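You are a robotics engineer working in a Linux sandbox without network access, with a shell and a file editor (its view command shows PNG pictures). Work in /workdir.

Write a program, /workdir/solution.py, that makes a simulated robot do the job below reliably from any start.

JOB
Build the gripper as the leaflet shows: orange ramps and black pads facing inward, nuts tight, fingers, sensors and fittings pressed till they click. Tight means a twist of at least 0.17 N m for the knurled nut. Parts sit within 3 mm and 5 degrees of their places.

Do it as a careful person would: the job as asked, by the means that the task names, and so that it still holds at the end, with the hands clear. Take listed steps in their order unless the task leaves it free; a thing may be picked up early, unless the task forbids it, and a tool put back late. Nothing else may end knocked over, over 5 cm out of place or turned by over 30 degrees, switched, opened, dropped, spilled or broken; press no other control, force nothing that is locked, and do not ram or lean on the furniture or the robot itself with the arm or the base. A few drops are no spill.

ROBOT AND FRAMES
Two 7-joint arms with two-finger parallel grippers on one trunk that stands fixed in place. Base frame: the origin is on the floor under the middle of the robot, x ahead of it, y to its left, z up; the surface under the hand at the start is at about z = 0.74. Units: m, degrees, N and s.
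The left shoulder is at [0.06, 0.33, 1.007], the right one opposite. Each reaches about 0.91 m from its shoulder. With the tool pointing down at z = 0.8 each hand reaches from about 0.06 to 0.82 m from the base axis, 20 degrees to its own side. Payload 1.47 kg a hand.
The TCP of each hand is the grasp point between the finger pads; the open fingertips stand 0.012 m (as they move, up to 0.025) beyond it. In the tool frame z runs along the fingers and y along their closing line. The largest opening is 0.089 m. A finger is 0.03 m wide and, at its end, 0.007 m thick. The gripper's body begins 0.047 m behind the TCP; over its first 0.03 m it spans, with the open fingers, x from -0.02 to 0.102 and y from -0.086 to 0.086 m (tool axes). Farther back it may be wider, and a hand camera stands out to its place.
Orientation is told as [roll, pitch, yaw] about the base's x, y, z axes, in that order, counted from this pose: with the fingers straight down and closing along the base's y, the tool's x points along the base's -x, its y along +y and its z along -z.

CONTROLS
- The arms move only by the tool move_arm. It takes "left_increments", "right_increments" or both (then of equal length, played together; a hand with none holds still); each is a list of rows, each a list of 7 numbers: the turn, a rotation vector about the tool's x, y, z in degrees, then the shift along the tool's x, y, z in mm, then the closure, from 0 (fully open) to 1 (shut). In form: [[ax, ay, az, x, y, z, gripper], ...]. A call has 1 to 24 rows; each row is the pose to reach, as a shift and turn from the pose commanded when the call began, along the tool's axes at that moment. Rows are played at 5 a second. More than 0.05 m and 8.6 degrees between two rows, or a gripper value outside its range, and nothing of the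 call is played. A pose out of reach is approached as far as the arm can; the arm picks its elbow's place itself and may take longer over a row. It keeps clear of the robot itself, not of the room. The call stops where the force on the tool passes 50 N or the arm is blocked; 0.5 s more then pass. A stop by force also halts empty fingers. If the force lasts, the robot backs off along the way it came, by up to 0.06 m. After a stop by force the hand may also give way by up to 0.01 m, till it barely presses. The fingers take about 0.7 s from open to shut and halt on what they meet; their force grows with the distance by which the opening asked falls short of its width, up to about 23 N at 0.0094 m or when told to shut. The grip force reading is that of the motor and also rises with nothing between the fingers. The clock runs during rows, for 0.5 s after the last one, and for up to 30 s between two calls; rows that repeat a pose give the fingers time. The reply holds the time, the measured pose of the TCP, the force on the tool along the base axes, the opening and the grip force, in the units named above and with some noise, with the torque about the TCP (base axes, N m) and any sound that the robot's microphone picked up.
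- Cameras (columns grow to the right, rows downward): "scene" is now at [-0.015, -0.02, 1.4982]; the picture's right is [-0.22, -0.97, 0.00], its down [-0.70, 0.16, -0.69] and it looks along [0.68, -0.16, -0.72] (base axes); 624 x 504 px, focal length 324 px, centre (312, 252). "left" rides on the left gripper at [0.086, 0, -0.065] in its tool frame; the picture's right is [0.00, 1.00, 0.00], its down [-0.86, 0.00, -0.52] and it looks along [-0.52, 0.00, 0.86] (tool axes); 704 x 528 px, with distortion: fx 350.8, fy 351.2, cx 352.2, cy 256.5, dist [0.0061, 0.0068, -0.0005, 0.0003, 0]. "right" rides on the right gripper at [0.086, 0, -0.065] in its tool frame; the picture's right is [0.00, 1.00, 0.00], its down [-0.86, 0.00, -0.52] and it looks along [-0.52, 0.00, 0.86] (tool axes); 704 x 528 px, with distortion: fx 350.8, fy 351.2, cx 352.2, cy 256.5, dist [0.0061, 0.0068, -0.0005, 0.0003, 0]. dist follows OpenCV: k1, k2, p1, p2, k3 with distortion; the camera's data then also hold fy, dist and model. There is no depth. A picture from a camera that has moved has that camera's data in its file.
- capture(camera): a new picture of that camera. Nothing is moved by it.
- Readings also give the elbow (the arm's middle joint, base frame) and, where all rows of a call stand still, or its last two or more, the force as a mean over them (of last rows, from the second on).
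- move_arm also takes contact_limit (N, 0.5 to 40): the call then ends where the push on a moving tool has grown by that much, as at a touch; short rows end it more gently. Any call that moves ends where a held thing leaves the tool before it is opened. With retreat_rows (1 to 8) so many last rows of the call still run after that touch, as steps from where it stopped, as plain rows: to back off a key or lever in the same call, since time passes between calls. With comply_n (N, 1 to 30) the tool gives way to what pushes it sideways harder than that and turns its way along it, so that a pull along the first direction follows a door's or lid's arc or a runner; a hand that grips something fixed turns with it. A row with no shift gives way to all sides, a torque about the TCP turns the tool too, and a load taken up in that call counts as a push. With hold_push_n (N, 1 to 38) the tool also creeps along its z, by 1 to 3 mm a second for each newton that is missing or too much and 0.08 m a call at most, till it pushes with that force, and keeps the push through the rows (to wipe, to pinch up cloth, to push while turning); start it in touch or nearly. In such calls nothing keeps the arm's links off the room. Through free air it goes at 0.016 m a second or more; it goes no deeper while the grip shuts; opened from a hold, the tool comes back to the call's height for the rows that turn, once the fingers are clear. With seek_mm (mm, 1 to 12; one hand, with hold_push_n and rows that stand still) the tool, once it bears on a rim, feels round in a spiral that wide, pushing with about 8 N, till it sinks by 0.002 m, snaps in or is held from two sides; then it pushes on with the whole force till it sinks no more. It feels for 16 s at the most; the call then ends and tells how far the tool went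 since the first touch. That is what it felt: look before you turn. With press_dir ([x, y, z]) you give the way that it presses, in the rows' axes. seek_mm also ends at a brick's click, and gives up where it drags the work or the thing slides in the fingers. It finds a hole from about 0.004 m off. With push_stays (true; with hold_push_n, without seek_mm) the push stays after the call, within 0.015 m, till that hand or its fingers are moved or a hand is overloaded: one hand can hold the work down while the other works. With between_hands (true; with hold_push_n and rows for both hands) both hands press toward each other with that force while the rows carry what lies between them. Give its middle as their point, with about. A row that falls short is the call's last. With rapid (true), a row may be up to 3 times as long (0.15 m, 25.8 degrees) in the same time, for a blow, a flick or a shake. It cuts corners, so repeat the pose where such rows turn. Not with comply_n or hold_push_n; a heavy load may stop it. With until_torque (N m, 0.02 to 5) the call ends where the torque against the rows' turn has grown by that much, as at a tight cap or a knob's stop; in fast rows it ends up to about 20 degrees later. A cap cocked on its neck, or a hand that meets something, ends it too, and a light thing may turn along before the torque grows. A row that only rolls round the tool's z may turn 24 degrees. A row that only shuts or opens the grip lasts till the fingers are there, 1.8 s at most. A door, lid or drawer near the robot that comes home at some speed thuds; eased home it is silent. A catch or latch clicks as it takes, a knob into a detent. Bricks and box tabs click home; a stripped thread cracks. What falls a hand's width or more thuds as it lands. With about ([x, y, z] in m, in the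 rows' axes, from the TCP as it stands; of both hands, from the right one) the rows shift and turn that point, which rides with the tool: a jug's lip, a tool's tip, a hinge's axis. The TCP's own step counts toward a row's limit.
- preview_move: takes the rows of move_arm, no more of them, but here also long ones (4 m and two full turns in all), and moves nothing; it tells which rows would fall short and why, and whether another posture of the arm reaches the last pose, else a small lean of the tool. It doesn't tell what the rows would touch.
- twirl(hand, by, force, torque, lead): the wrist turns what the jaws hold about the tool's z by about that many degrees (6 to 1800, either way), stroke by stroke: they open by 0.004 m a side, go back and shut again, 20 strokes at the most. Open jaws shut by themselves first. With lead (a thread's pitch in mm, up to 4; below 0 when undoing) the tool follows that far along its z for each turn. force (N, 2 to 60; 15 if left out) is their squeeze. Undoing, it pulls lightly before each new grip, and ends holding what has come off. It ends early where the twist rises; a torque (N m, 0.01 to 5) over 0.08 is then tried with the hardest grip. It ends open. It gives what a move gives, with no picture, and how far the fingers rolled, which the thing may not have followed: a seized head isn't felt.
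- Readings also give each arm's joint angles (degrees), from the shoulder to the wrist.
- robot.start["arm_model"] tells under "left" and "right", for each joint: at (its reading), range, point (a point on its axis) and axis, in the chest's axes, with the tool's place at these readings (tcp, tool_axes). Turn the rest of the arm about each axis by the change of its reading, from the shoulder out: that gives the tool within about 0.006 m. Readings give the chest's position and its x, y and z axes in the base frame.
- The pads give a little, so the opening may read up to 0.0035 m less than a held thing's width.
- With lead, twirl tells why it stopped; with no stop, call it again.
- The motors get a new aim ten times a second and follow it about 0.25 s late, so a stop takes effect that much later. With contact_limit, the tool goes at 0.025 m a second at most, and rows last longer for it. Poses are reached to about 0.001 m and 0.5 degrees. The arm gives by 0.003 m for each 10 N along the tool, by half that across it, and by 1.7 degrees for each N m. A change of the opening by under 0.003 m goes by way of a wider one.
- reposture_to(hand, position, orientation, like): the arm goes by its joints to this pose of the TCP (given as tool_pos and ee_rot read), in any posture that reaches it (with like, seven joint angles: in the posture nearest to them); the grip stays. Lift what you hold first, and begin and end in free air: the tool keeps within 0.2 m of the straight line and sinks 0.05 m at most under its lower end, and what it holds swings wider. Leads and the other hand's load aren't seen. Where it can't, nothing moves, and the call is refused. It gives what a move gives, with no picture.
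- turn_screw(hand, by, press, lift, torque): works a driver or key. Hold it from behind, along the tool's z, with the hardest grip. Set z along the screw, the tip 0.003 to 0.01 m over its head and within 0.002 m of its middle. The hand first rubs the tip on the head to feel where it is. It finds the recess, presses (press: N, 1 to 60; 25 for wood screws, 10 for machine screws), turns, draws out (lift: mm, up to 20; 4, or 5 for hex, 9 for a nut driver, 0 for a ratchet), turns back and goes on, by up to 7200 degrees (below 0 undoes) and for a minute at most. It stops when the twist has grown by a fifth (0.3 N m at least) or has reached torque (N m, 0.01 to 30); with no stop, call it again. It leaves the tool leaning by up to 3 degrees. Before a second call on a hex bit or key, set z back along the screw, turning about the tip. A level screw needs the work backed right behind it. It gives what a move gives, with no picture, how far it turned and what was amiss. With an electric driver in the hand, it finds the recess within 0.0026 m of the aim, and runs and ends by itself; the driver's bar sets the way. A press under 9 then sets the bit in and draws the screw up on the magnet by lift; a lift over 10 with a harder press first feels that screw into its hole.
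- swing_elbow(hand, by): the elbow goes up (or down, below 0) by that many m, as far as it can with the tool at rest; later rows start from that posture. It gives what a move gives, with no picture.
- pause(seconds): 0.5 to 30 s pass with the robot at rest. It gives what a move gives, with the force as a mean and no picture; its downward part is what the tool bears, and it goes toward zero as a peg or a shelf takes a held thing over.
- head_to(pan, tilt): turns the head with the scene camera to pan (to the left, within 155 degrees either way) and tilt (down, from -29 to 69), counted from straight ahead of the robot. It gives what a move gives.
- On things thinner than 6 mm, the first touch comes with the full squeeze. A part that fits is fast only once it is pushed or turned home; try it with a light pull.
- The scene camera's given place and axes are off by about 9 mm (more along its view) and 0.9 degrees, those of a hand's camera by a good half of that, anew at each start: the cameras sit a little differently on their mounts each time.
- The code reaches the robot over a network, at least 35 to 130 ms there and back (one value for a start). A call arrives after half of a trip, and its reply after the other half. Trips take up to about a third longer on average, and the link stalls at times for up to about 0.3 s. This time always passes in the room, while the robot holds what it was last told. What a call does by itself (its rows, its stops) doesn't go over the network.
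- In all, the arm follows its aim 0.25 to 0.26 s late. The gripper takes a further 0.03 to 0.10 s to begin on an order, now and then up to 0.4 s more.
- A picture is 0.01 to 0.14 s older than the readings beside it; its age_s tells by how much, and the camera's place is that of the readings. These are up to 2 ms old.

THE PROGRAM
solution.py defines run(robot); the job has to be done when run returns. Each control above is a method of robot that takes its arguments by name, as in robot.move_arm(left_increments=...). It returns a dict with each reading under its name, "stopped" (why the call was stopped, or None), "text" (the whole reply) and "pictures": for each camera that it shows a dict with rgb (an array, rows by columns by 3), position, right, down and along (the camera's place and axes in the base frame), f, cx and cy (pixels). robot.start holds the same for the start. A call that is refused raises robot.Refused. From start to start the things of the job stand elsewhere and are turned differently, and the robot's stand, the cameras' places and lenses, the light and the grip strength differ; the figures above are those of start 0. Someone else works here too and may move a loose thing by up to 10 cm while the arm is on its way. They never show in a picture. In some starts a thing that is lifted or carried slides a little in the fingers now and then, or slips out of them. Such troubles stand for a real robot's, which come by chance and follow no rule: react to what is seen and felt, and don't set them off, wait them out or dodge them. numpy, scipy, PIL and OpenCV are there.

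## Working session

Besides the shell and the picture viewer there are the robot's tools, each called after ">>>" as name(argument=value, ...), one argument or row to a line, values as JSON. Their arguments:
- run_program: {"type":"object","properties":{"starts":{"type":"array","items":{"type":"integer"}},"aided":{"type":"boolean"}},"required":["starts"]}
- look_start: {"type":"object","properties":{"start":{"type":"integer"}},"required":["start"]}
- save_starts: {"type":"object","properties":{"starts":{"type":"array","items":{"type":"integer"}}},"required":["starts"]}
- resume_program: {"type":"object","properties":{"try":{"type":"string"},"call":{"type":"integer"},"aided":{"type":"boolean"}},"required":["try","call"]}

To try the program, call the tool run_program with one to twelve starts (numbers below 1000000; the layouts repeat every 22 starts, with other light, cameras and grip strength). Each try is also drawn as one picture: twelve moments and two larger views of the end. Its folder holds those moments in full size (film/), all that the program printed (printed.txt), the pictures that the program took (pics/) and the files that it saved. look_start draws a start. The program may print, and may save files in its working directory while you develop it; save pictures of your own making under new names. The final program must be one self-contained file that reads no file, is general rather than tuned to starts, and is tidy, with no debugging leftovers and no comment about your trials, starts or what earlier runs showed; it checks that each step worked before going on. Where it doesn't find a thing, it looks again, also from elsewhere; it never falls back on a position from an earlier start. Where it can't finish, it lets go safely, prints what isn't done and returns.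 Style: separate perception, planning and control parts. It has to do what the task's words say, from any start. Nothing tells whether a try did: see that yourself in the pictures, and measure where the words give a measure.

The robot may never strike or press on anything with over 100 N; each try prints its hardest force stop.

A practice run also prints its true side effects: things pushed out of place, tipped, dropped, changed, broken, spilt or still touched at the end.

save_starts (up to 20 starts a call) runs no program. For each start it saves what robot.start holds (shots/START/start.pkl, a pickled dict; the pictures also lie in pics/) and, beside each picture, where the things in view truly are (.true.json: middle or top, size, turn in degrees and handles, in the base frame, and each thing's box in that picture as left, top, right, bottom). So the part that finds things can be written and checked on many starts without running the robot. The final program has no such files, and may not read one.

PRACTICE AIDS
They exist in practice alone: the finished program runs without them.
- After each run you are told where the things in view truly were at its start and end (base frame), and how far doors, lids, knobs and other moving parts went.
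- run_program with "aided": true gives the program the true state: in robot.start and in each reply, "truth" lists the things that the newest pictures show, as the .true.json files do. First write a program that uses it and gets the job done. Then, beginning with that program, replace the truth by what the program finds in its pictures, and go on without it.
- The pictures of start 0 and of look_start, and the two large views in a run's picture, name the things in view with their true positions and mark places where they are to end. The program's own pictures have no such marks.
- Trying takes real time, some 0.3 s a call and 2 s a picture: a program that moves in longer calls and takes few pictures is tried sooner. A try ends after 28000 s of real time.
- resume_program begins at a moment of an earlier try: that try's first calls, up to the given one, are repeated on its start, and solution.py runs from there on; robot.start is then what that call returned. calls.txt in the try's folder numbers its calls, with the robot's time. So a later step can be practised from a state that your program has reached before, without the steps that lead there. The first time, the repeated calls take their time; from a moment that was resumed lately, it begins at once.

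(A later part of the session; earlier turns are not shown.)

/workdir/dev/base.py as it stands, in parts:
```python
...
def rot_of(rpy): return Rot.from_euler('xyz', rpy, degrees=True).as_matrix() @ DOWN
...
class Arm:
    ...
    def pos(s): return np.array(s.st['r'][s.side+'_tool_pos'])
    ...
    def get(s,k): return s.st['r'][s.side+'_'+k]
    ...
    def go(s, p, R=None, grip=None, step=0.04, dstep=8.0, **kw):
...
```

>>> run_program(
  starts=[7],
  aided=true,
)

```text
start 7: the program ran to its end; ended at 62 s after 60 calls; force stops 0; side effects: none; picture: runs/006_start7/film.png
truly, at the start (base frame, m): brass piston middle [0.476, 0.085, 0.752], turned 53.0 degrees; guide bar middle [0.478, -0.128, 0.757], turned -99.0 degrees; sliding jaw middle [0.683, 0.008, 0.758], turned 23.0 degrees; spacer bush middle [0.678, -0.05, 0.748], turned -141.0 degrees; sliding jaw middle [0.526, -0.357, 0.758], turned 57.0 degrees; spacer bush middle [0.55, -0.224, 0.748], turned -173.0 degrees; gripper finger middle [0.75, -0.122, 0.766], turned -70.0 degrees; knurled nut middle [0.462, 0.024, 0.748], turned -131.0 degrees; jaw sensor middle [0.547, -0.112, 0.754], turned -86.0 degrees; blue air fitting middle [0.508, 0.038, 0.753], turned 49.0 degrees; gripper finger middle [0.742, -0.332, 0.766], turned -166.0 degrees; knurled nut middle [0.701, -0.141, 0.748], turned 100.0 degrees; jaw sensor middle [0.689, -0.302, 0.754], turned 63.0 degrees; red air fitting middle [0.501, -0.255, 0.753], turned 40.0 degrees; yellow fuse plug middle [0.55, -0.51, 0.753], turned -90.0 degrees; blue relay middle [0.62, -0.51, 0.76], turned -90.0 degrees
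truly, at the end (base frame, m): brass piston middle [0.476, 0.085, 0.752], turned 53.0 degrees; guide bar middle [0.478, -0.128, 0.757], turned -99.0 degrees; sliding jaw middle [0.683, 0.008, 0.758], turned 23.0 degrees; spacer bush middle [0.678, -0.05, 0.748], turned -141.0 degrees; sliding jaw middle [0.526, -0.357, 0.758], turned 57.0 degrees; spacer bush middle [0.55, -0.224, 0.748], turned -173.0 degrees; gripper finger middle [0.75, -0.122, 0.766], turned -70.0 degrees; knurled nut middle [0.462, 0.024, 0.748], turned -131.0 degrees; jaw sensor middle [0.547, -0.112, 0.754], turned -86.0 degrees; blue air fitting middle [0.508, 0.038, 0.753], turned 49.0 degrees; gripper finger middle [0.742, -0.332, 0.766], turned -166.0 degrees; knurled nut middle [0.701, -0.141, 0.748], turned 100.0 degrees; jaw sensor middle [0.689, -0.302, 0.754], turned 63.0 degrees; red air fitting middle [0.501, -0.255, 0.753], turned 40.0 degrees; gripper leaflet middle [0.907, -0.116, 0.873], turned -90.0 degrees; blue relay middle [0.62, -0.51, 0.76], turned -90.0 degrees
   0.6 -14.5] [0.0, 0.0, -0.1] [153.9, -49.4, -111.2, 91.7, -47.7, 72.9, -128.8] 33.6
z-5 long [  0.2   0.6 -19.7] [0.0, 0.0, -0.1] [154.0, -49.8, -111.5, 92.0, -48.2, 72.4, -128.6] 35.3
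z+5 long [ -0.1   0.5 -15.3] [0.0, 0.0, -0.1] [153.9, -49.5, -111.2, 91.8, -47.9, 72.9, -128.8] 36.9
z+5 long [ -0.3   0.6 -10.4] [0.0, 0.0, -0.1] [154.2, -48.4, -111.8, 91.6, -46.6, 72.8, -129.4] 38.6
z+5 long [-0.7  0.4 -5.1] [0.0, 0.0, -0.1] [154.0, -48.1, -111.4, 91.3, -46.3, 73.4, -129.5] 40.2
z+5 long [-0.7  0.4  0.1] [0.0, 0.0, -0.1] [154.0, -47.8, -111.0, 91.0, -46.0, 74.0, -129.7] 41.9
z-5 cl [-0.6  0.5 -5.5] [0.0, 0.0, -0.1] [154.1, -48.2, -111.3, 91.3, -46.4, 73.4, -129.5] 42.7
z-5 cl [-0.6  0.9 -9.7] [0.0, 0.0, -0.1] [154.2, -48.5, -111.5, 91.5, -46.8, 73.0, -129.3] 43.6
z-5 cl [ -0.1   0.9 -15.1] [0.0, 0.1, -0.1] [154.2, -49.0, -111.8, 91.8, -47.2, 72.5, -129.1] 44.4
z-5 cl [ -0.2   1.2 -20.4] [0.0, 0.1, -0.1] [154.3, -49.4, -112.1, 92.1, -47.6, 72.0, -128.9] 45.3
z+5 cl [ -0.2   0.6 -14.6] [0.0, 0.0, -0.1] [154.1, -49.0, -111.7, 91.9, -47.3, 72.6, -129.0] 46.1
z+5 cl [ 0.5  0.4 -9.8] [0.0, 0.0, -0.1] [154.1, -48.8, -111.4, 91.4, -47.1, 73.1, -129.2] 47.1
z+5 cl [ 0.3  0.5 -5.1] [0.0, 0.0, -0.1] [154.0, -48.5, -111.0, 91.1, -46.8, 73.7, -129.4] 47.9
z+5 cl [ 0.1  0.2 -0.3] [0.0, 0.0, -0.1] [153.9, -48.2, -110.6, 90.8, -46.5, 74.2, -129.5] 48.8
x-30 [-29.9   0.    0. ] [0.0, -0.1, -0.1] [149.2, -44.7, -107.8, 98.6, -45.0, 71.4, -127.3] 49.8
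x+30 [ 0.4  0.6 -0.2] [0.1, 0.1, -0.1] [154.1, -48.1, -111.0, 90.6, -46.1, 74.2, -129.8] 50.7
x-30 [-29.9  -0.3  -0.8] [-0.1, -0.1, -0.1] [149.0, -45.0, -107.5, 98.8, -45.5, 71.5, -127.0] 51.5
x+30 [ 0.3  0.7 -0.3] [0.0, 0.1, -0.1] [153.9, -48.5, -110.4, 90.5, -46.7, 74.5, -129.5] 52.4
x-30 [-30.5   0.5  -0.7] [0.0, 0.0, -0.1] [149.3, -44.5, -108.0, 98.8, -44.8, 71.1, -127.4] 53.4
x+30 [0.2 0.4 0. ] [0.0, 0.1, -0.1] [154.1, -48.0, -111.0, 90.6, -46.0, 74.2, -129.8] 54.2
y+30 [ 0.  30.5 -0.7] [0.0, 0.0, -0.1] [159.3, -49.7, -112.1, 87.1, -46.8, 75.4, -127.6] 55.2
y-30 [-0.8  1.1  0. ] [0.0, 0.0, -0.1] [154.2, -47.5, -111.4, 91.0, -45.7, 73.8, -129.8] 56.9
y+30 [ 0.3 29.7 -0.4] [-0.1, 0.1, -0.3] [159.5, -49.3, -112.6, 86.9, -46.4, 75.3, -127.7] 57.7
y-30 [-0.2  1.1 -0.2] [0.0, 0.0, -0.1] [154.1, -48.1, -110.8, 90.8, -46.4, 74.1, -129.5] 58.7
y+30 [ 0.5 29.8 -1.4] [0.0, 0.0, -0.1] [159.2, -49.9, -111.9, 86.9, -47.2, 75.5, -127.6] 60.3
y-30 [-0.5  1.9  0.5] [0.0, 0.0, -0.1] [154.4, -47.6, -111.4, 90.8, -45.7, 73.9, -129.8] 62.0
```

View /workdir/v/g.png

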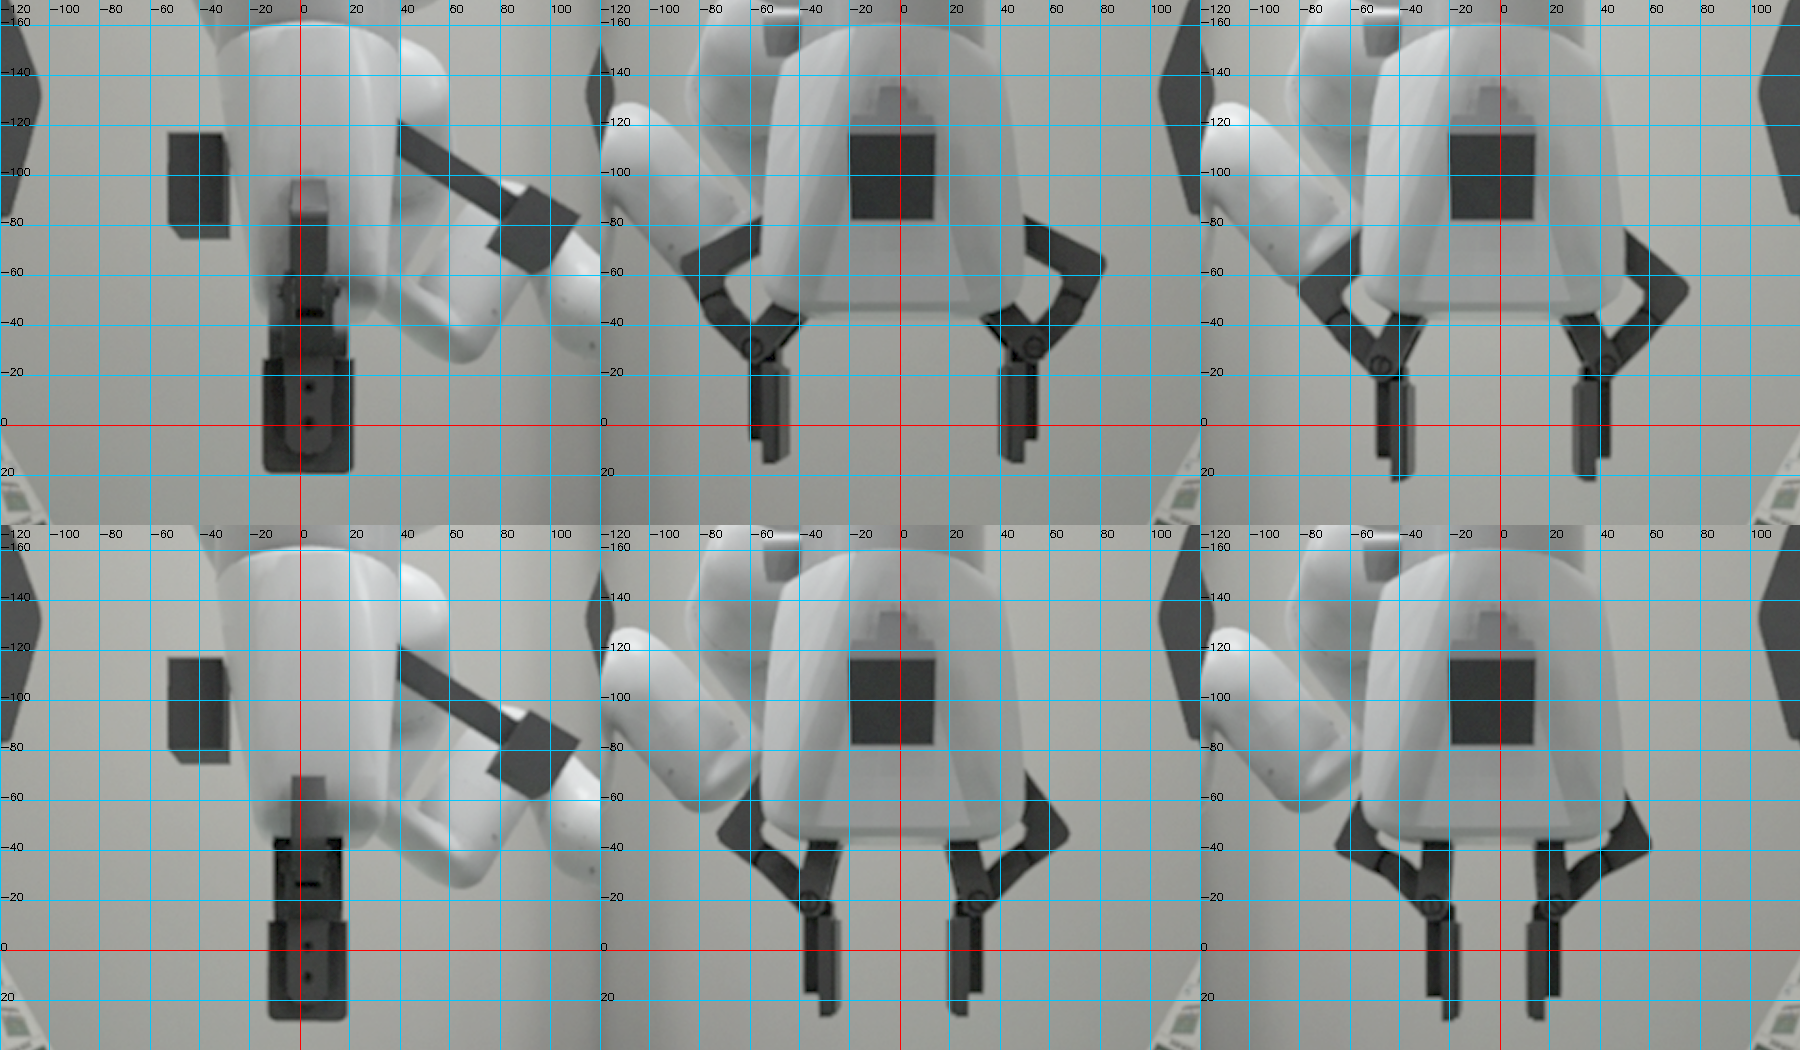

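```bash
cd /workdir; head -36 runs/006_start7/printed.txt
```

```text
start [0.2 0.2 0.3] [-0.1, 0.3, -0.1] [154.3, -48.0, -111.2, 90.4, -45.9, 74.4, -129.9] 2.0
zero [ 0.9  0.1 -0.3] [0.0, 0.0, -0.1] [154.2, -48.0, -111.1, 90.6, -46.1, 74.0, -129.8] 2.9
zero [ 0.8  0.1 -0.3] [0.0, 0.0, -0.1] [154.2, -48.0, -111.1, 90.6, -46.1, 74.1, -129.8] 3.7
zero [ 0.9  0.1 -0.3] [0.0, 0.0, -0.1] [154.2, -48.0, -111.1, 90.6, -46.1, 74.1, -129.8] 4.6
x-0.2 [-0.1  0.3 -0.4] [0.0, 0.0, -0.1] [154.0, -47.9, -111.0, 90.9, -46.1, 74.0, -129.7] 5.4
x-0.2 [ 0.1  0.1 -0.3] [0.0, 0.0, -0.1] [154.0, -47.9, -111.0, 90.8, -46.1, 74.0, -129.7] 6.2
x-0.2 [ 0.1  0.1 -0.3] [0.0, 0.0, -0.1] [154.0, -47.9, -111.0, 90.9, -46.1, 74.0, -129.7] 7.1
x-0.2 [ 0.1  0.1 -0.3] [0.0, 0.0, -0.1] [154.0, -47.9, -111.0, 90.9, -46.1, 74.0, -129.7] 8.0
x-0.2 [ 0.1  0.1 -0.3] [0.0, 0.0, -0.1] [154.0, -47.9, -111.0, 90.9, -46.1, 74.0, -129.7] 8.8
x-0.2 [-1.3  0.3 -0.3] [0.0, 0.0, -0.1] [153.9, -47.8, -110.9, 91.1, -46.1, 73.9, -129.6] 9.7
x+0.2 [-1.2  0.3 -0.3] [0.0, 0.0, -0.1] [153.9, -47.8, -110.9, 91.1, -46.1, 73.9, -129.6] 10.5
x+0.2 [-1.3  0.3 -0.4] [0.0, 0.0, -0.1] [153.9, -47.8, -110.9, 91.1, -46.1, 73.9, -129.6] 11.4
x+0.2 [-1.2  0.3 -0.4] [0.0, 0.0, -0.1] [153.9, -47.8, -110.9, 91.1, -46.1, 73.9, -129.6] 12.2
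x+0.2 [-1.2  0.3 -0.4] [0.0, 0.0, -0.1] [153.9, -47.8, -110.9, 91.1, -46.1, 73.9, -129.6] 13.1
x+0.2 [-0.1  0.4 -0.7] [0.0, 0.0, -0.1] [154.0, -47.9, -111.0, 90.8, -46.1, 74.0, -129.7] 13.9
x+0.2 [-0.2  0.4 -0.7] [0.0, 0.0, -0.1] [154.0, -47.9, -111.0, 90.9, -46.1, 74.0, -129.7] 14.8
y+1 [ 0.1  1.6 -0.4] [0.0, 0.0, -0.1] [154.2, -48.0, -111.1, 90.7, -46.1, 74.1, -129.6] 15.6
y+1 [-0.2  2.7 -0.1] [0.0, 0.0, -0.1] [154.5, -48.1, -111.1, 90.5, -46.2, 74.1, -129.6] 16.5
y+1 [-1.   3.8 -0.3] [0.0, 0.0, -0.1] [154.5, -48.0, -111.1, 90.6, -46.2, 74.1, -129.4] 17.4
y+1 [-0.6  4.8  0. ] [0.0, 0.0, -0.1] [154.7, -48.1, -111.1, 90.4, -46.2, 74.2, -129.3] 18.2
y-1 [-0.8  3.4 -0.3] [0.0, 0.0, -0.1] [154.5, -48.1, -111.0, 90.6, -46.2, 74.1, -129.4] 19.1
y-1 [ 0.3  2.2 -0.3] [0.0, 0.0, -0.1] [154.4, -48.1, -111.1, 90.5, -46.2, 74.2, -129.6] 20.1
y-1 [ 0.   1.6 -0.2] [0.0, 0.0, -0.1] [154.2, -48.0, -111.0, 90.7, -46.2, 74.1, -129.6] 20.9
y-1 [-0.4  0.5 -0.4] [0.0, 0.0, -0.1] [154.0, -48.0, -110.9, 90.9, -46.2, 74.0, -129.6] 21.8
z-5 [-0.1  0.8 -4.6] [0.0, 0.0, -0.1] [154.1, -48.3, -111.2, 91.1, -46.6, 73.6, -129.5] 22.6
z-5 [ -0.1   0.5 -10.1] [0.0, 0.0, -0.1] [154.1, -48.7, -111.4, 91.4, -47.0, 73.1, -129.3] 23.4
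z-5 [  0.1   0.8 -14.6] [0.0, 0.1, -0.1] [154.2, -49.1, -111.7, 91.7, -47.3, 72.7, -129.1] 24.3
z-5 [  0.2   0.9 -20.1] [0.0, 0.0, -0.1] [154.3, -49.5, -112.0, 92.0, -47.8, 72.1, -128.8] 25.2
z+5 [ -0.2   0.4 -14.7] [0.0, 0.0, -0.1] [154.1, -49.1, -111.6, 91.8, -47.5, 72.7, -129.0] 26.0
z+5 [ -0.2   0.6 -10.1] [0.0, 0.0, -0.1] [153.9, -48.8, -111.2, 91.6, -47.2, 73.1, -129.1] 26.9
z+5 [-0.5  0.4 -4.8] [0.0, 0.0, -0.1] [153.8, -48.5, -110.8, 91.3, -46.9, 73.7, -129.3] 27.8
z+5 [-0.6  0.5  0.6] [0.0, 0.0, -0.1] [153.7, -48.2, -110.4, 90.9, -46.6, 74.3, -129.4] 28.6
z-5 long [-0.4  0.4 -4.4] [0.0, 0.0, -0.1] [153.8, -48.6, -110.7, 91.1, -46.9, 73.9, -129.3] 30.3
z-5 long [-0.1  0.5 -9.4] [0.0, 0.0, -0.1] [153.9, -49.0, -111.0, 91.4, -47.3, 73.4, -129.0] 31.9
z-5 long [ -0.2   0.6 -14.5] [0.0, 0.0, -0.1] [153.9, -49.4, -111.2, 91.7, -47.7, 72.9, -128.8] 33.6
z-5 long [  0.2   0.6 -19.7] [0.0, 0.0, -0.1] [154.0, -49.8, -111.5, 92.0, -48.2, 72.4, -128.6] 35.3
```

```bash
cd /workdir; python3 - <<'E'
import pickle,cv2,numpy as np,sys
log=pickle.load(open('runs/005_start7/log.pkl','rb'))
b=[e['pic']['rgb'][::-1,::-1,::-1] for e in log if e['tag']=='body']
def z(im,x0,y0,x1,y1,s): return cv2.resize((255*(im[y0:y1,x0:x1]/255.)**.7).astype('u1'),None,fx=s,fy=s,interpolation=cv2.INTER_CUBIC)
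cv2.imwrite('v/a.png',np.vstack([z(b[1],230,235,580,425,4),z(b[17],230,260,580,490,4)]))
E
```

```text
(no output)
```

View /workdir/v/a.png

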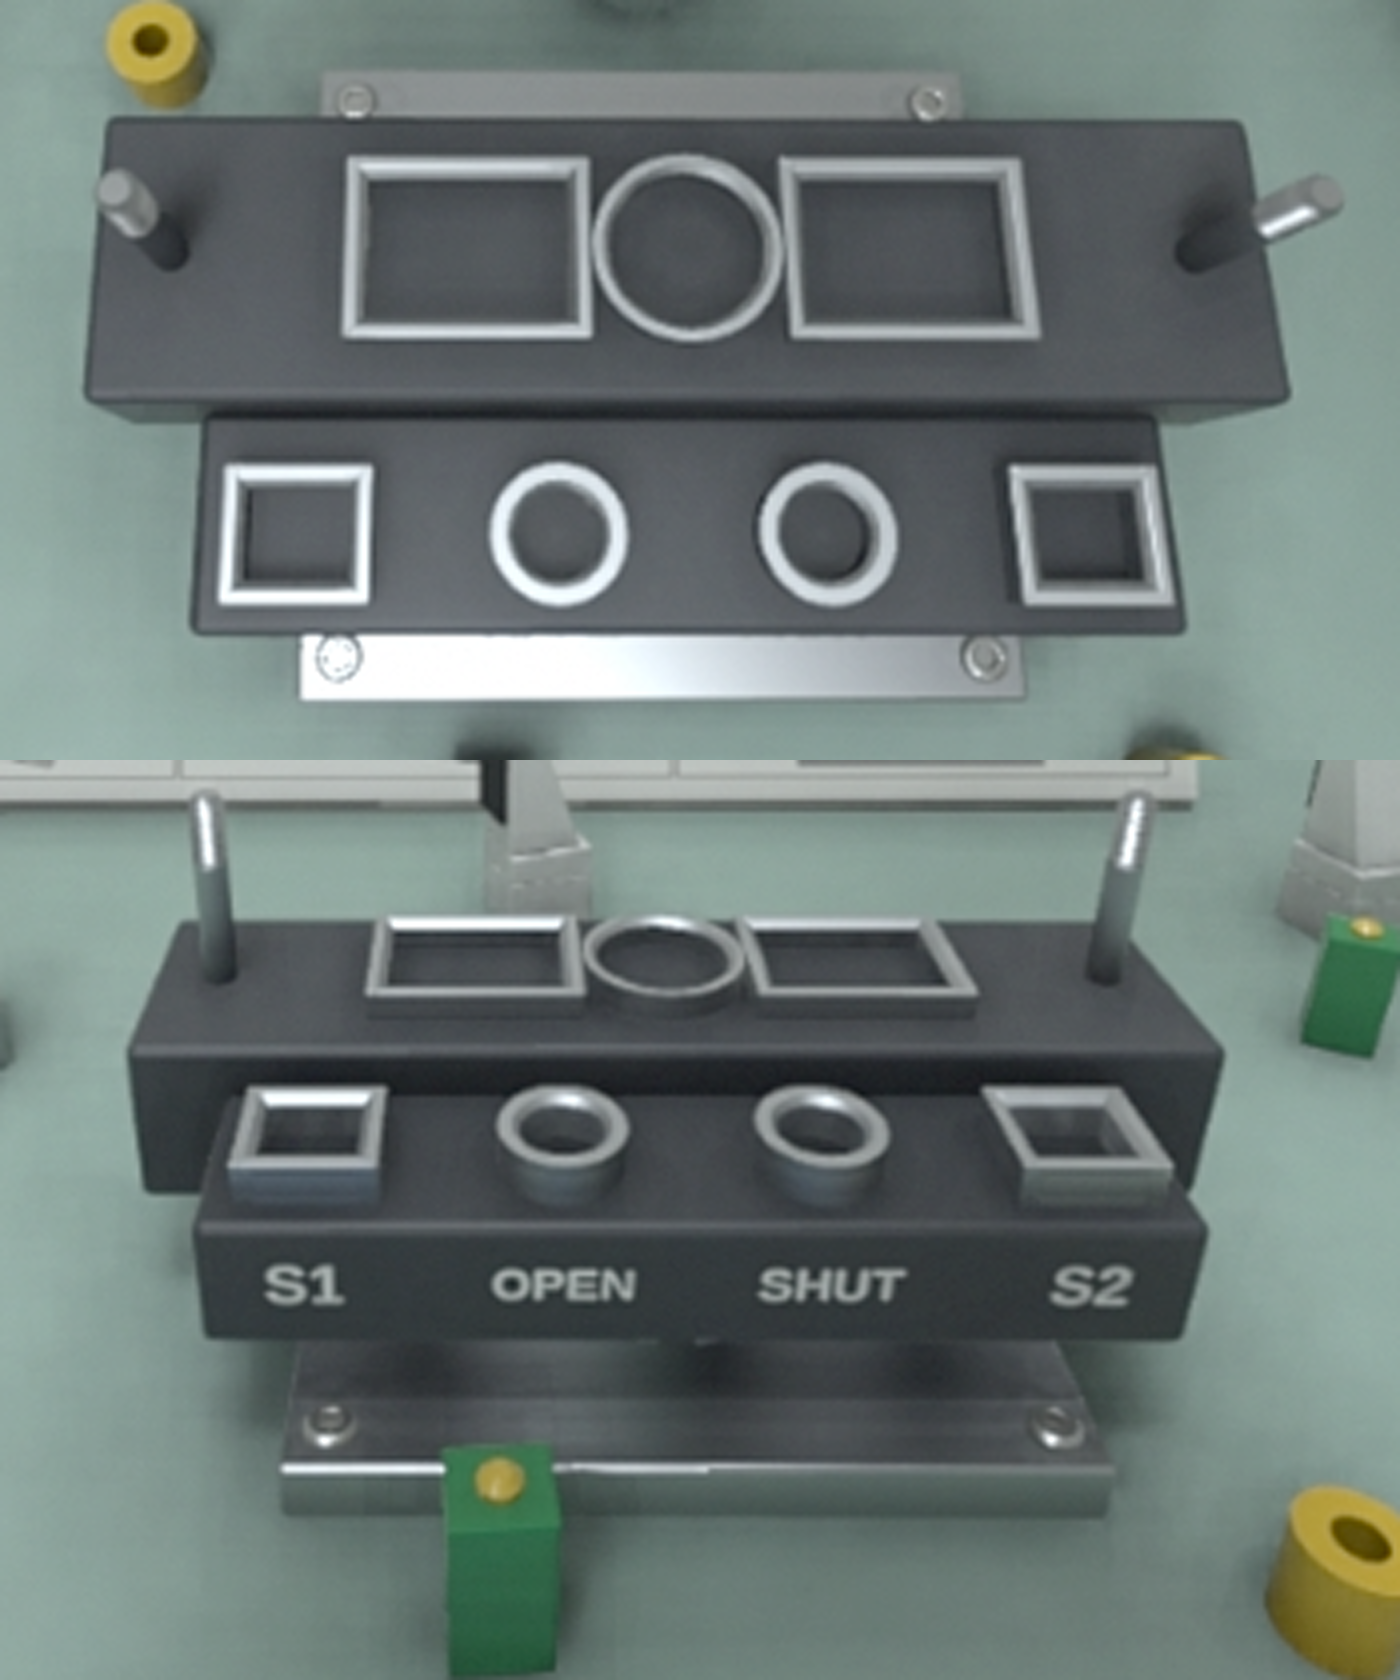

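```bash
cd /workdir; cat > dev/rough.py <<'E'
import pickle,cv2,numpy as np,sys
from scipy.spatial.transform import Rotation as Rot
from scipy.optimize import least_squares
def ray(p,uv,c):
    K=np.array([[p['f'],0,p['cx']],[0,p['fy'],p['cy']],[0,0,1]])
    n=cv2.undistortPoints(np.array(uv,float).reshape(-1,1,2),K,np.array(p['dist'])).reshape(-1,2)
    C=np.array([p['right'],p['down'],p['along']]).T
    d=np.c_[n,np.ones(len(n))]@(C@Rot.from_rotvec(c[3:]).as_matrix()).T
    return p['position']+C@c[:3], d/np.linalg.norm(d,axis=1,keepdims=True)
def tri(rs):
    A=np.zeros((3,3));b=np.zeros(3)
    for o,d in rs: M=np.eye(3)-np.outer(d,d);A+=M;b+=M@o
    x=np.linalg.solve(A,b); return x,max(np.linalg.norm(np.cross(x-o,d)) for o,d in rs)
def calib(pics):
    sift=cv2.SIFT_create(contrastThreshold=0.02);F=[]
    for p in pics:
        g=cv2.cvtColor(p['rgb'],cv2.COLOR_RGB2GRAY);F.append(sift.detectAndCompute(g,None))
    M=[]
    for i in range(len(pics)):
        for j in range(i):
            m=[a for a,b in cv2.BFMatcher().knnMatch(F[i][1],F[j][1],k=2) if a.distance<.7*b.distance]
            u=np.array([F[i][0][a.queryIdx].pt for a in m]).reshape(-1,2)-.25;v=np.array([F[j][0][a.trainIdx].pt for a in m]).reshape(-1,2)-.25
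            k=np.linalg.norm(u-v,axis=1)>3
            if k.sum()>3: M.append((i,j,u[k],v[k]))
    def res(c):
        out=[]
        for i,j,u,v in M:
            o,d=ray(pics[i],u,c);o2,d2=ray(pics[j],v,c);n=np.cross(d,d2);n/=np.linalg.norm(n,axis=1,keepdims=True)
            out.append(n@(o-o2)*1000)
        return np.concatenate(out)
    c=np.zeros(6)
    for s in (5,2,.5,.3): c=least_squares(res,c,loss='cauchy',f_scale=s,x_scale=1e-3).x
    print(len(res(c)),np.median(abs(res(c))),c[:3]*1000,np.degrees(c[3:]))
    return c
if __name__=='__main__':
    log=pickle.load(open('runs/005_start7/log.pkl','rb'))
    pics=[e['pic'] for e in log if e['tag']=='body']
    c=calib(pics); np.save('dev/c7.npy',c)
    def A(x,y): return ray(pics[1],[703-(230+(x+.5)/4-.5),527-(235+(y+.5)/4-.5)],c)
    def B(x,y): return ray(pics[17],[703-(230+(x+.5)/4-.5),527-(260+(y-760+.5)/4-.5)],c)
    for n,a,b in [('main FL',(85,400),(129,1050)),('main FR',(1291,400),(1224,1052)),('main BL',(108,119),(180,923)),('front FL',(191,632),(195,1228)),('front FR',(1186,632),(1208,1230)),('front BL',(203,418),(230,1097)),
      ('jawL FL',(342,338),(366,995)),('jawL FR',(593,338),(586,995)),('jawL BL',(346,156),(378,916)),('jawR FR',(1040,339),(978,996)),('jawR FL',(790,339),(750,996)),('jawR BR',(1021,158),(938,918)),
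      ('S1 FL',(219,604),(228,1170)),('S1 FR',(371,604),(382,1170)),('S1 BL',(225,464),(248,1087)),('S2 FR',(1174,605),(1172,1170)),('S2 BL',(1007,464),(981,1087)),('ring',(688,247),(664,957)),('open',(559,534),(563,1127)),('shut',(828,534),(822,1127)),
      ('plate FL',(300,699),(281,1468)),('plate FR',(1026,697),(1115,1470)),('studL',(116,188),(206,795)),('studR',(1324,192),(1140,796)),('studL0',(172,252),(220,975)),('studR0',(1193,253),(1104,977))]:
        o,d=A(*a);o2,d2=B(*b);x,e=tri([(o,d[0]),(o2,d2[0])]);print(n,np.round(x*1000-[630,-110,740],1),round(e*1000,2))
E
python3 dev/rough.py
```

```text
9670 0.7635173610702347 [ 2.07053489e-02 -3.66984476e+01  1.94916810e+02] [  6.95671967 -18.57730094 -38.23092786]
main FL [-20.9  -3.9  47. ] 1.88
main FR [-27.2  -2.1  57.9] 7.83
main BL [-20.7  -3.   49.9] 1.85
front FL [-21.7  -6.3  44.7] 2.52
front FR [-24.8  -7.   55. ] 8.09
front BL [-20.9  -5.   47.2] 2.62
jawL FL [-21.   -4.7  50.3] 3.17
jawL FR [-21.8  -5.2  52.6] 4.56
jawL BL [-21.4  -3.7  52.2] 2.99
jawR FR [-24.9  -4.   56.5] 6.74
jawR FL [-22.8  -5.2  54.2] 5.55
jawR BR [-26.7  -1.8  58.2] 6.18
S1 FL [-21.4  -5.9  45.9] 2.59
S1 FR [-21.3  -6.9  47.2] 3.55
S1 BL [-21.   -5.1  47.5] 2.64
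S2 FR [-24.5  -6.7  55.2] 7.88
S2 BL [-23.8  -5.9  54.9] 6.96
ring [-22.8  -4.5  54.4] 4.92
open [-21.4  -7.2  49.8] 4.65
shut [-22.4  -7.5  52.4] 6.19
plate FL [-22.4  -9.8  41.2] 3.51
plate FR [-24.2 -10.2  52.1] 8.04
studL [-20.8  -2.4  51.9] 1.44
studR [-28.5  -0.   59.2] 6.98
studL0 [-20.8  -3.7  49.3] 2.24
studR0 [-27.8  -1.2  58.5] 7.11
```

```bash
cd /workdir; python3 - <<'E'
s=open('dev/rough.py').read()
s=s.replace("n=np.cross(d,d2);n/=np.linalg.norm(n,axis=1,keepdims=True)\n            out.append(n@(o-o2)*1000)","b=(o-o2)/np.linalg.norm(o-o2);n1=np.cross(d,b);n2=np.cross(d2,b)\n            out.append(350*np.sum(n1*d2,1)/np.sqrt(np.sum(n1*n1+n2*n2,1)))")
s=s.replace("return np.concatenate(out)","return np.concatenate(out+[c[:3]*100,c[3:]*50])")
open('dev/rough.py','w').write(s)
E
python3 dev/rough.py
```

```text
9676 4.095792084124314 [-4.36731996e-03 -9.86855519e-01 -9.33582207e+00] [ 0.0329921  -0.12439953 -0.10088505]
main FL [-22.3  56.1  51.6] 0.04
main FR [ -22.  -118.7   51.3] 0.2
main BL [20.7 56.5 50.8] 0.02
front FL [-54.2  40.3  43.3] 0.09
front FR [ -54.1 -102.6   43.2] 0.08
front BL [-24.   40.4  43.7] 0.09
jawL FL [-14.2  18.8  56.7] 0.04
jawL FR [-14.2 -17.1  56.7] 0.04
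jawL BL [13.1 18.9 56.4] 0.2
jawR FR [-14.2 -81.2  56.6] 0.07
jawR FL [-14.2 -44.6  56.7] 0.7
jawR BR [ 13.1 -82.4  56. ] 0.39
S1 FL [-50.3  35.6  50.3] 0.14
S1 FR [-50.3  14.1  50.3] 0.17
S1 BL [-31.3  35.7  50.9] 0.1
S2 FR [-50.4 -97.8  50.6] 0.14
S2 BL [-31.3 -76.8  50.9] 0.11
ring [ -0.6 -31.4  55.9] 0.06
open [-41.  -12.1  50.7] 0.02
shut [-40.9 -50.3  50.7] 0.06
plate FL [-65.5  28.4   9.8] 0.13
plate FR [-65.3 -91.    9.4] 0.05
studL [-0.2 45.1 86.2] 0.02
studR [  -0.4 -107.6   86.2] 0.16
studL0 [-0.6 45.1 52.3] 0.17
studR0 [  -0.4 -107.9   51.9] 0.16
```

```bash
cd /workdir; cat > dev/e4.py <<'E'
def run(robot):
    st={'r':robot.start}
    L=Arm(robot,'left',st); A=Arm(robot,'right',st)
    log=[]
    def cap(a,tag=''):
        r=robot.pause(seconds=0.5); st['r']=r
        c=robot.capture(camera=a.side)
        p=c['pictures'][a.side]
        log.append(dict(tag=tag,side=a.side,pic=p,r={k:v for k,v in r.items() if k not in('pictures','text')},truth=c.get('truth')))
    L.go([0.35,0.5,1.05])
    def look(a,target,dist,yaw,pitch,tag='',zmin=0.86):
        R=rot_of([0,pitch,yaw])
        along=R@np.array([-0.40,0,0.9165])
        while True:
            cam=np.array(target)-dist*along
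            p=cam-R@np.array([0.0868,0,-0.0647])
            if p[2]>=zmin and cam[2]>zmin: break
            dist+=0.005
        r=a.go(p,R)
        print(tag,np.round(p,3),yaw,pitch,'->',a.pos,a.get('ee_rot'),r['stopped'])
        cap(a,tag)
    def orbit(tag,T,d,zmin,views):
        A.go([A.pos[0],A.pos[1],0.9]); A.go([T[0],T[1],0.9],rot_of([0,0,-140]));A.go([T[0],T[1],0.9],rot_of([0,0,views[0][0]]))
        for yaw,pitch in views: look(A,T,d,yaw,pitch,tag,zmin)
    A.go([0.5,-0.2,0.95],rot_of([0,0,-20]))
    orbit('body',[0.62,-0.14,0.79],.19,.87,[(0,0),(0,-30),(-45,10),(-90,10),(-90,-25),(-135,10),(-180,15),(-180,-10),(-225,10),(-270,10),(-270,-25)])
    V=[(-280,10),(-235,-25),(-190,10),(-145,-25),(-100,15),(-55,-30),(-10,10),(10,-35)]
    orbit('jaw',[0.526,-0.357,0.758],.11,.815,V)
    orbit('red',[0.51,-0.25,0.753],.11,.805,V[::-1])
    orbit('bar',[0.478,-0.128,0.757],.15,.83,V)
    orbit('nut',[0.47,0.05,0.75],.11,.80,V[::-1])
    orbit('finger',[0.73,-0.325,0.765],.12,.83,[(-270,-5),(-235,5),(-190,25),(-145,15),(-100,0),(-55,-20),(-10,-10),(10,-35)])
    pickle.dump(log,open('log.pkl','wb'))
E
cat dev/base.py dev/e4.py > solution.py
```

```text
(no output)
```

>>> run_program(
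  starts=[7],
  aided=true,
)

```text
start 7: the program ran to its end; ended at 232 s after 173 calls; force stops 0; side effects: none; picture: runs/007_start7/film.png
truly, at the start (base frame, m): brass piston middle [0.476, 0.085, 0.752], turned 53.0 degrees; guide bar middle [0.478, -0.128, 0.757], turned -99.0 degrees; sliding jaw middle [0.683, 0.008, 0.758], turned 23.0 degrees; spacer bush middle [0.678, -0.05, 0.748], turned -141.0 degrees; sliding jaw middle [0.526, -0.357, 0.758], turned 57.0 degrees; spacer bush middle [0.55, -0.224, 0.748], turned -173.0 degrees; gripper finger middle [0.75, -0.122, 0.766], turned -70.0 degrees; knurled nut middle [0.462, 0.024, 0.748], turned -131.0 degrees; jaw sensor middle [0.547, -0.112, 0.754], turned -86.0 degrees; blue air fitting middle [0.508, 0.038, 0.753], turned 49.0 degrees; gripper finger middle [0.742, -0.332, 0.766], turned -166.0 degrees; knurled nut middle [0.701, -0.141, 0.748], turned 100.0 degrees; jaw sensor middle [0.689, -0.302, 0.754], turned 63.0 degrees; red air fitting middle [0.501, -0.255, 0.753], turned 40.0 degrees; yellow fuse plug middle [0.55, -0.51, 0.753], turned -90.0 degrees; blue relay middle [0.62, -0.51, 0.76], turned -90.0 degrees
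truly, at the end (base frame, m): brass piston middle [0.476, 0.085, 0.752], turned 53.0 degrees; guide bar middle [0.478, -0.128, 0.757], turned -99.0 degrees; sliding jaw middle [0.683, 0.008, 0.758], turned 23.0 degrees; spacer bush middle [0.678, -0.05, 0.748], turned -141.0 degrees; sliding jaw middle [0.526, -0.357, 0.758], turned 57.0 degrees; spacer bush middle [0.55, -0.224, 0.748], turned -173.0 degrees; gripper finger middle [0.75, -0.122, 0.766], turned -70.0 degrees; knurled nut middle [0.462, 0.024, 0.748], turned -131.0 degrees; jaw sensor middle [0.547, -0.112, 0.754], turned -86.0 degrees; blue air fitting middle [0.508, 0.038, 0.753], turned 49.0 degrees; gripper finger middle [0.742, -0.332, 0.766], turned -166.0 degrees; knurled nut middle [0.701, -0.141, 0.748], turned 100.0 degrees; jaw sensor middle [0.689, -0.302, 0.754], turned 63.0 degrees; red air fitting middle [0.501, -0.255, 0.753], turned 40.0 degrees; blue relay middle [0.695, -0.51, 0.76], turned -90.0 degrees; blue relay middle [0.62, -0.51, 0.76], turned -90.0 degrees
021 -0.2954  0.8071] [-0.4, 15.0, -100.1] None
red [ 0.494 -0.261  0.807] -145 -25 -> [ 0.4934 -0.2611  0.8071] [0.2, -24.7, -145.1] None
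red [ 0.468 -0.243  0.805] -190 10 -> [ 0.4685 -0.2429  0.8053] [0.0, 9.8, 169.9] None
red [ 0.499 -0.234  0.807] -235 -25 -> [ 0.4993 -0.2344  0.8067] [0.3, -25.0, 124.6] None
red [ 0.517 -0.208  0.805] -280 10 -> [ 0.5169 -0.2073  0.8052] [-0.2, 9.8, 80.1] None
bar [ 0.484 -0.092  0.834] -280 10 -> [ 0.484  -0.0908  0.8337] [0.2, 9.9, 80.0] None
bar [ 0.482 -0.133  0.834] -235 -25 -> [ 0.4821 -0.1338  0.8338] [-0.4, -24.9, 125.4] None
bar [ 0.442 -0.122  0.834] -190 10 -> [ 0.4419 -0.1215  0.8341] [0.2, 9.9, 170.1] None
bar [ 0.483 -0.124  0.834] -145 -25 -> [ 0.4831 -0.1245  0.8346] [-0.2, -24.9, -144.7] None
bar [ 0.47  -0.171  0.83 ] -100 15 -> [ 0.4711 -0.1707  0.8306] [0.2, 15.2, -100.0] None
bar [ 0.47  -0.117  0.833] -55 -30 -> [ 0.4706 -0.1176  0.8336] [-0.3, -30.0, -54.8] None
bar [ 0.514 -0.134  0.834] -10 10 -> [ 0.5142 -0.1339  0.8341] [0.2, 9.7, -9.4] None
bar [ 0.459 -0.131  0.832] 10 -35 -> [ 0.4583 -0.1313  0.8319] [-0.3, -34.7, 10.1] None
nut [0.484 0.052 0.804] 10 -35 -> [0.4848 0.0519 0.8037] [-0.1, -35.0, 10.0] None
nut [0.512 0.043 0.802] -10 10 -> [0.511  0.0432 0.8028] [0.3, 10.3, -10.0] None
nut [0.481 0.034 0.803] -55 -30 -> [0.4862 0.0342 0.8028] [-2.2, -24.3, -47.8] None
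nut [0.462 0.004 0.803] -100 15 -> [0.4617 0.0045 0.8034] [-0.1, 15.1, -100.2] None
nut [0.451 0.037 0.801] -145 -25 -> [0.4525 0.0326 0.8008] [-1.5, -20.9, -140.0] None
nut [0.428 0.057 0.802] -190 10 -> [0.4283 0.0573 0.8025] [0.1, 9.9, 169.7] None
nut [0.457 0.069 0.801] -235 -25 -> [0.4567 0.0695 0.8008] [0.1, -25.2, 125.0] None
nut [0.477 0.092 0.802] -280 10 -> [0.4741 0.0868 0.8019] [1.9, 4.0, 87.7] None
finger [ 0.73  -0.3    0.831] -270 -5 -> [ 0.7316 -0.2995  0.831 ] [-0.1, -4.9, 90.0] None
finger [ 0.71  -0.297  0.83 ] -235 5 -> [ 0.7094 -0.2978  0.8298] [0.2, 4.7, 125.3] None
finger [ 0.675 -0.315  0.835] -190 25 -> [ 0.675  -0.3145  0.8351] [0.3, 25.3, 170.5] None
finger [ 0.694 -0.35   0.833] -145 15 -> [ 0.6939 -0.3506  0.8338] [-0.4, 15.3, -145.2] None
finger [ 0.725 -0.353  0.833] -100 0 -> [ 0.725  -0.3524  0.8325] [-0.1, -0.3, -99.9] None
finger [ 0.736 -0.334  0.832] -55 -20 -> [ 0.7364 -0.334   0.8308] [-0.2, -19.9, -54.9] None
finger [ 0.749 -0.328  0.833] -10 -10 -> [ 0.7487 -0.3282  0.8336] [0.2, -9.9, -9.8] None
finger [ 0.723 -0.326  0.832] 10 -35 -> [ 0.7231 -0.3261  0.8325] [0.1, -35.1, 10.0] None
```

```bash
cd /workdir; cat > dev/crops.py <<'E'
import pickle,cv2,numpy as np,sys
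log=pickle.load(open('runs/007_start7/log.pkl','rb'))
def proj(p,X):
    C=np.array([p['right'],p['down'],p['along']]);q=C@(np.array(X)-p['position']);return q[0]/q[2]*p['f']+p['cx'],q[1]/q[2]*p['fy']+p['cy'],q[2]
def crops(tag,X,size,out=380):
    ims=[]
    for e in log:
        if e['tag']!=tag: continue
        u,v,d=proj(e['pic'],X);h=size*351/d/2;s=out/2/h
        M=np.array([[-s,0,out/2+s*u],[0,-s,out/2+s*v]])
        im=cv2.warpAffine(e['pic']['rgb'][...,::-1],M,(out,out),flags=cv2.INTER_CUBIC)
        ims.append((255*(im/255.)**.8).astype('u1'))
    return ims
def grid(ims,n=4): return np.vstack([np.hstack(ims[i:i+n]) for i in range(0,len(ims),n)])
cv2.imwrite('v/a.png',grid(crops('jaw',[0.526,-0.357,0.758],.07)+crops('finger',[0.742,-0.332,0.766],.08)))
cv2.imwrite('v/b.png',grid(crops('red',[0.501,-0.255,0.753],.055)[::2]+crops('nut',[0.476,0.085,0.752],.055)[::2]+crops('nut',[0.462,0.024,0.748],.055)[::2]+crops('finger',[0.689,-0.302,0.754],.055)[1::2]))
E
python3 dev/crops.py
```

```text
(no output)
```

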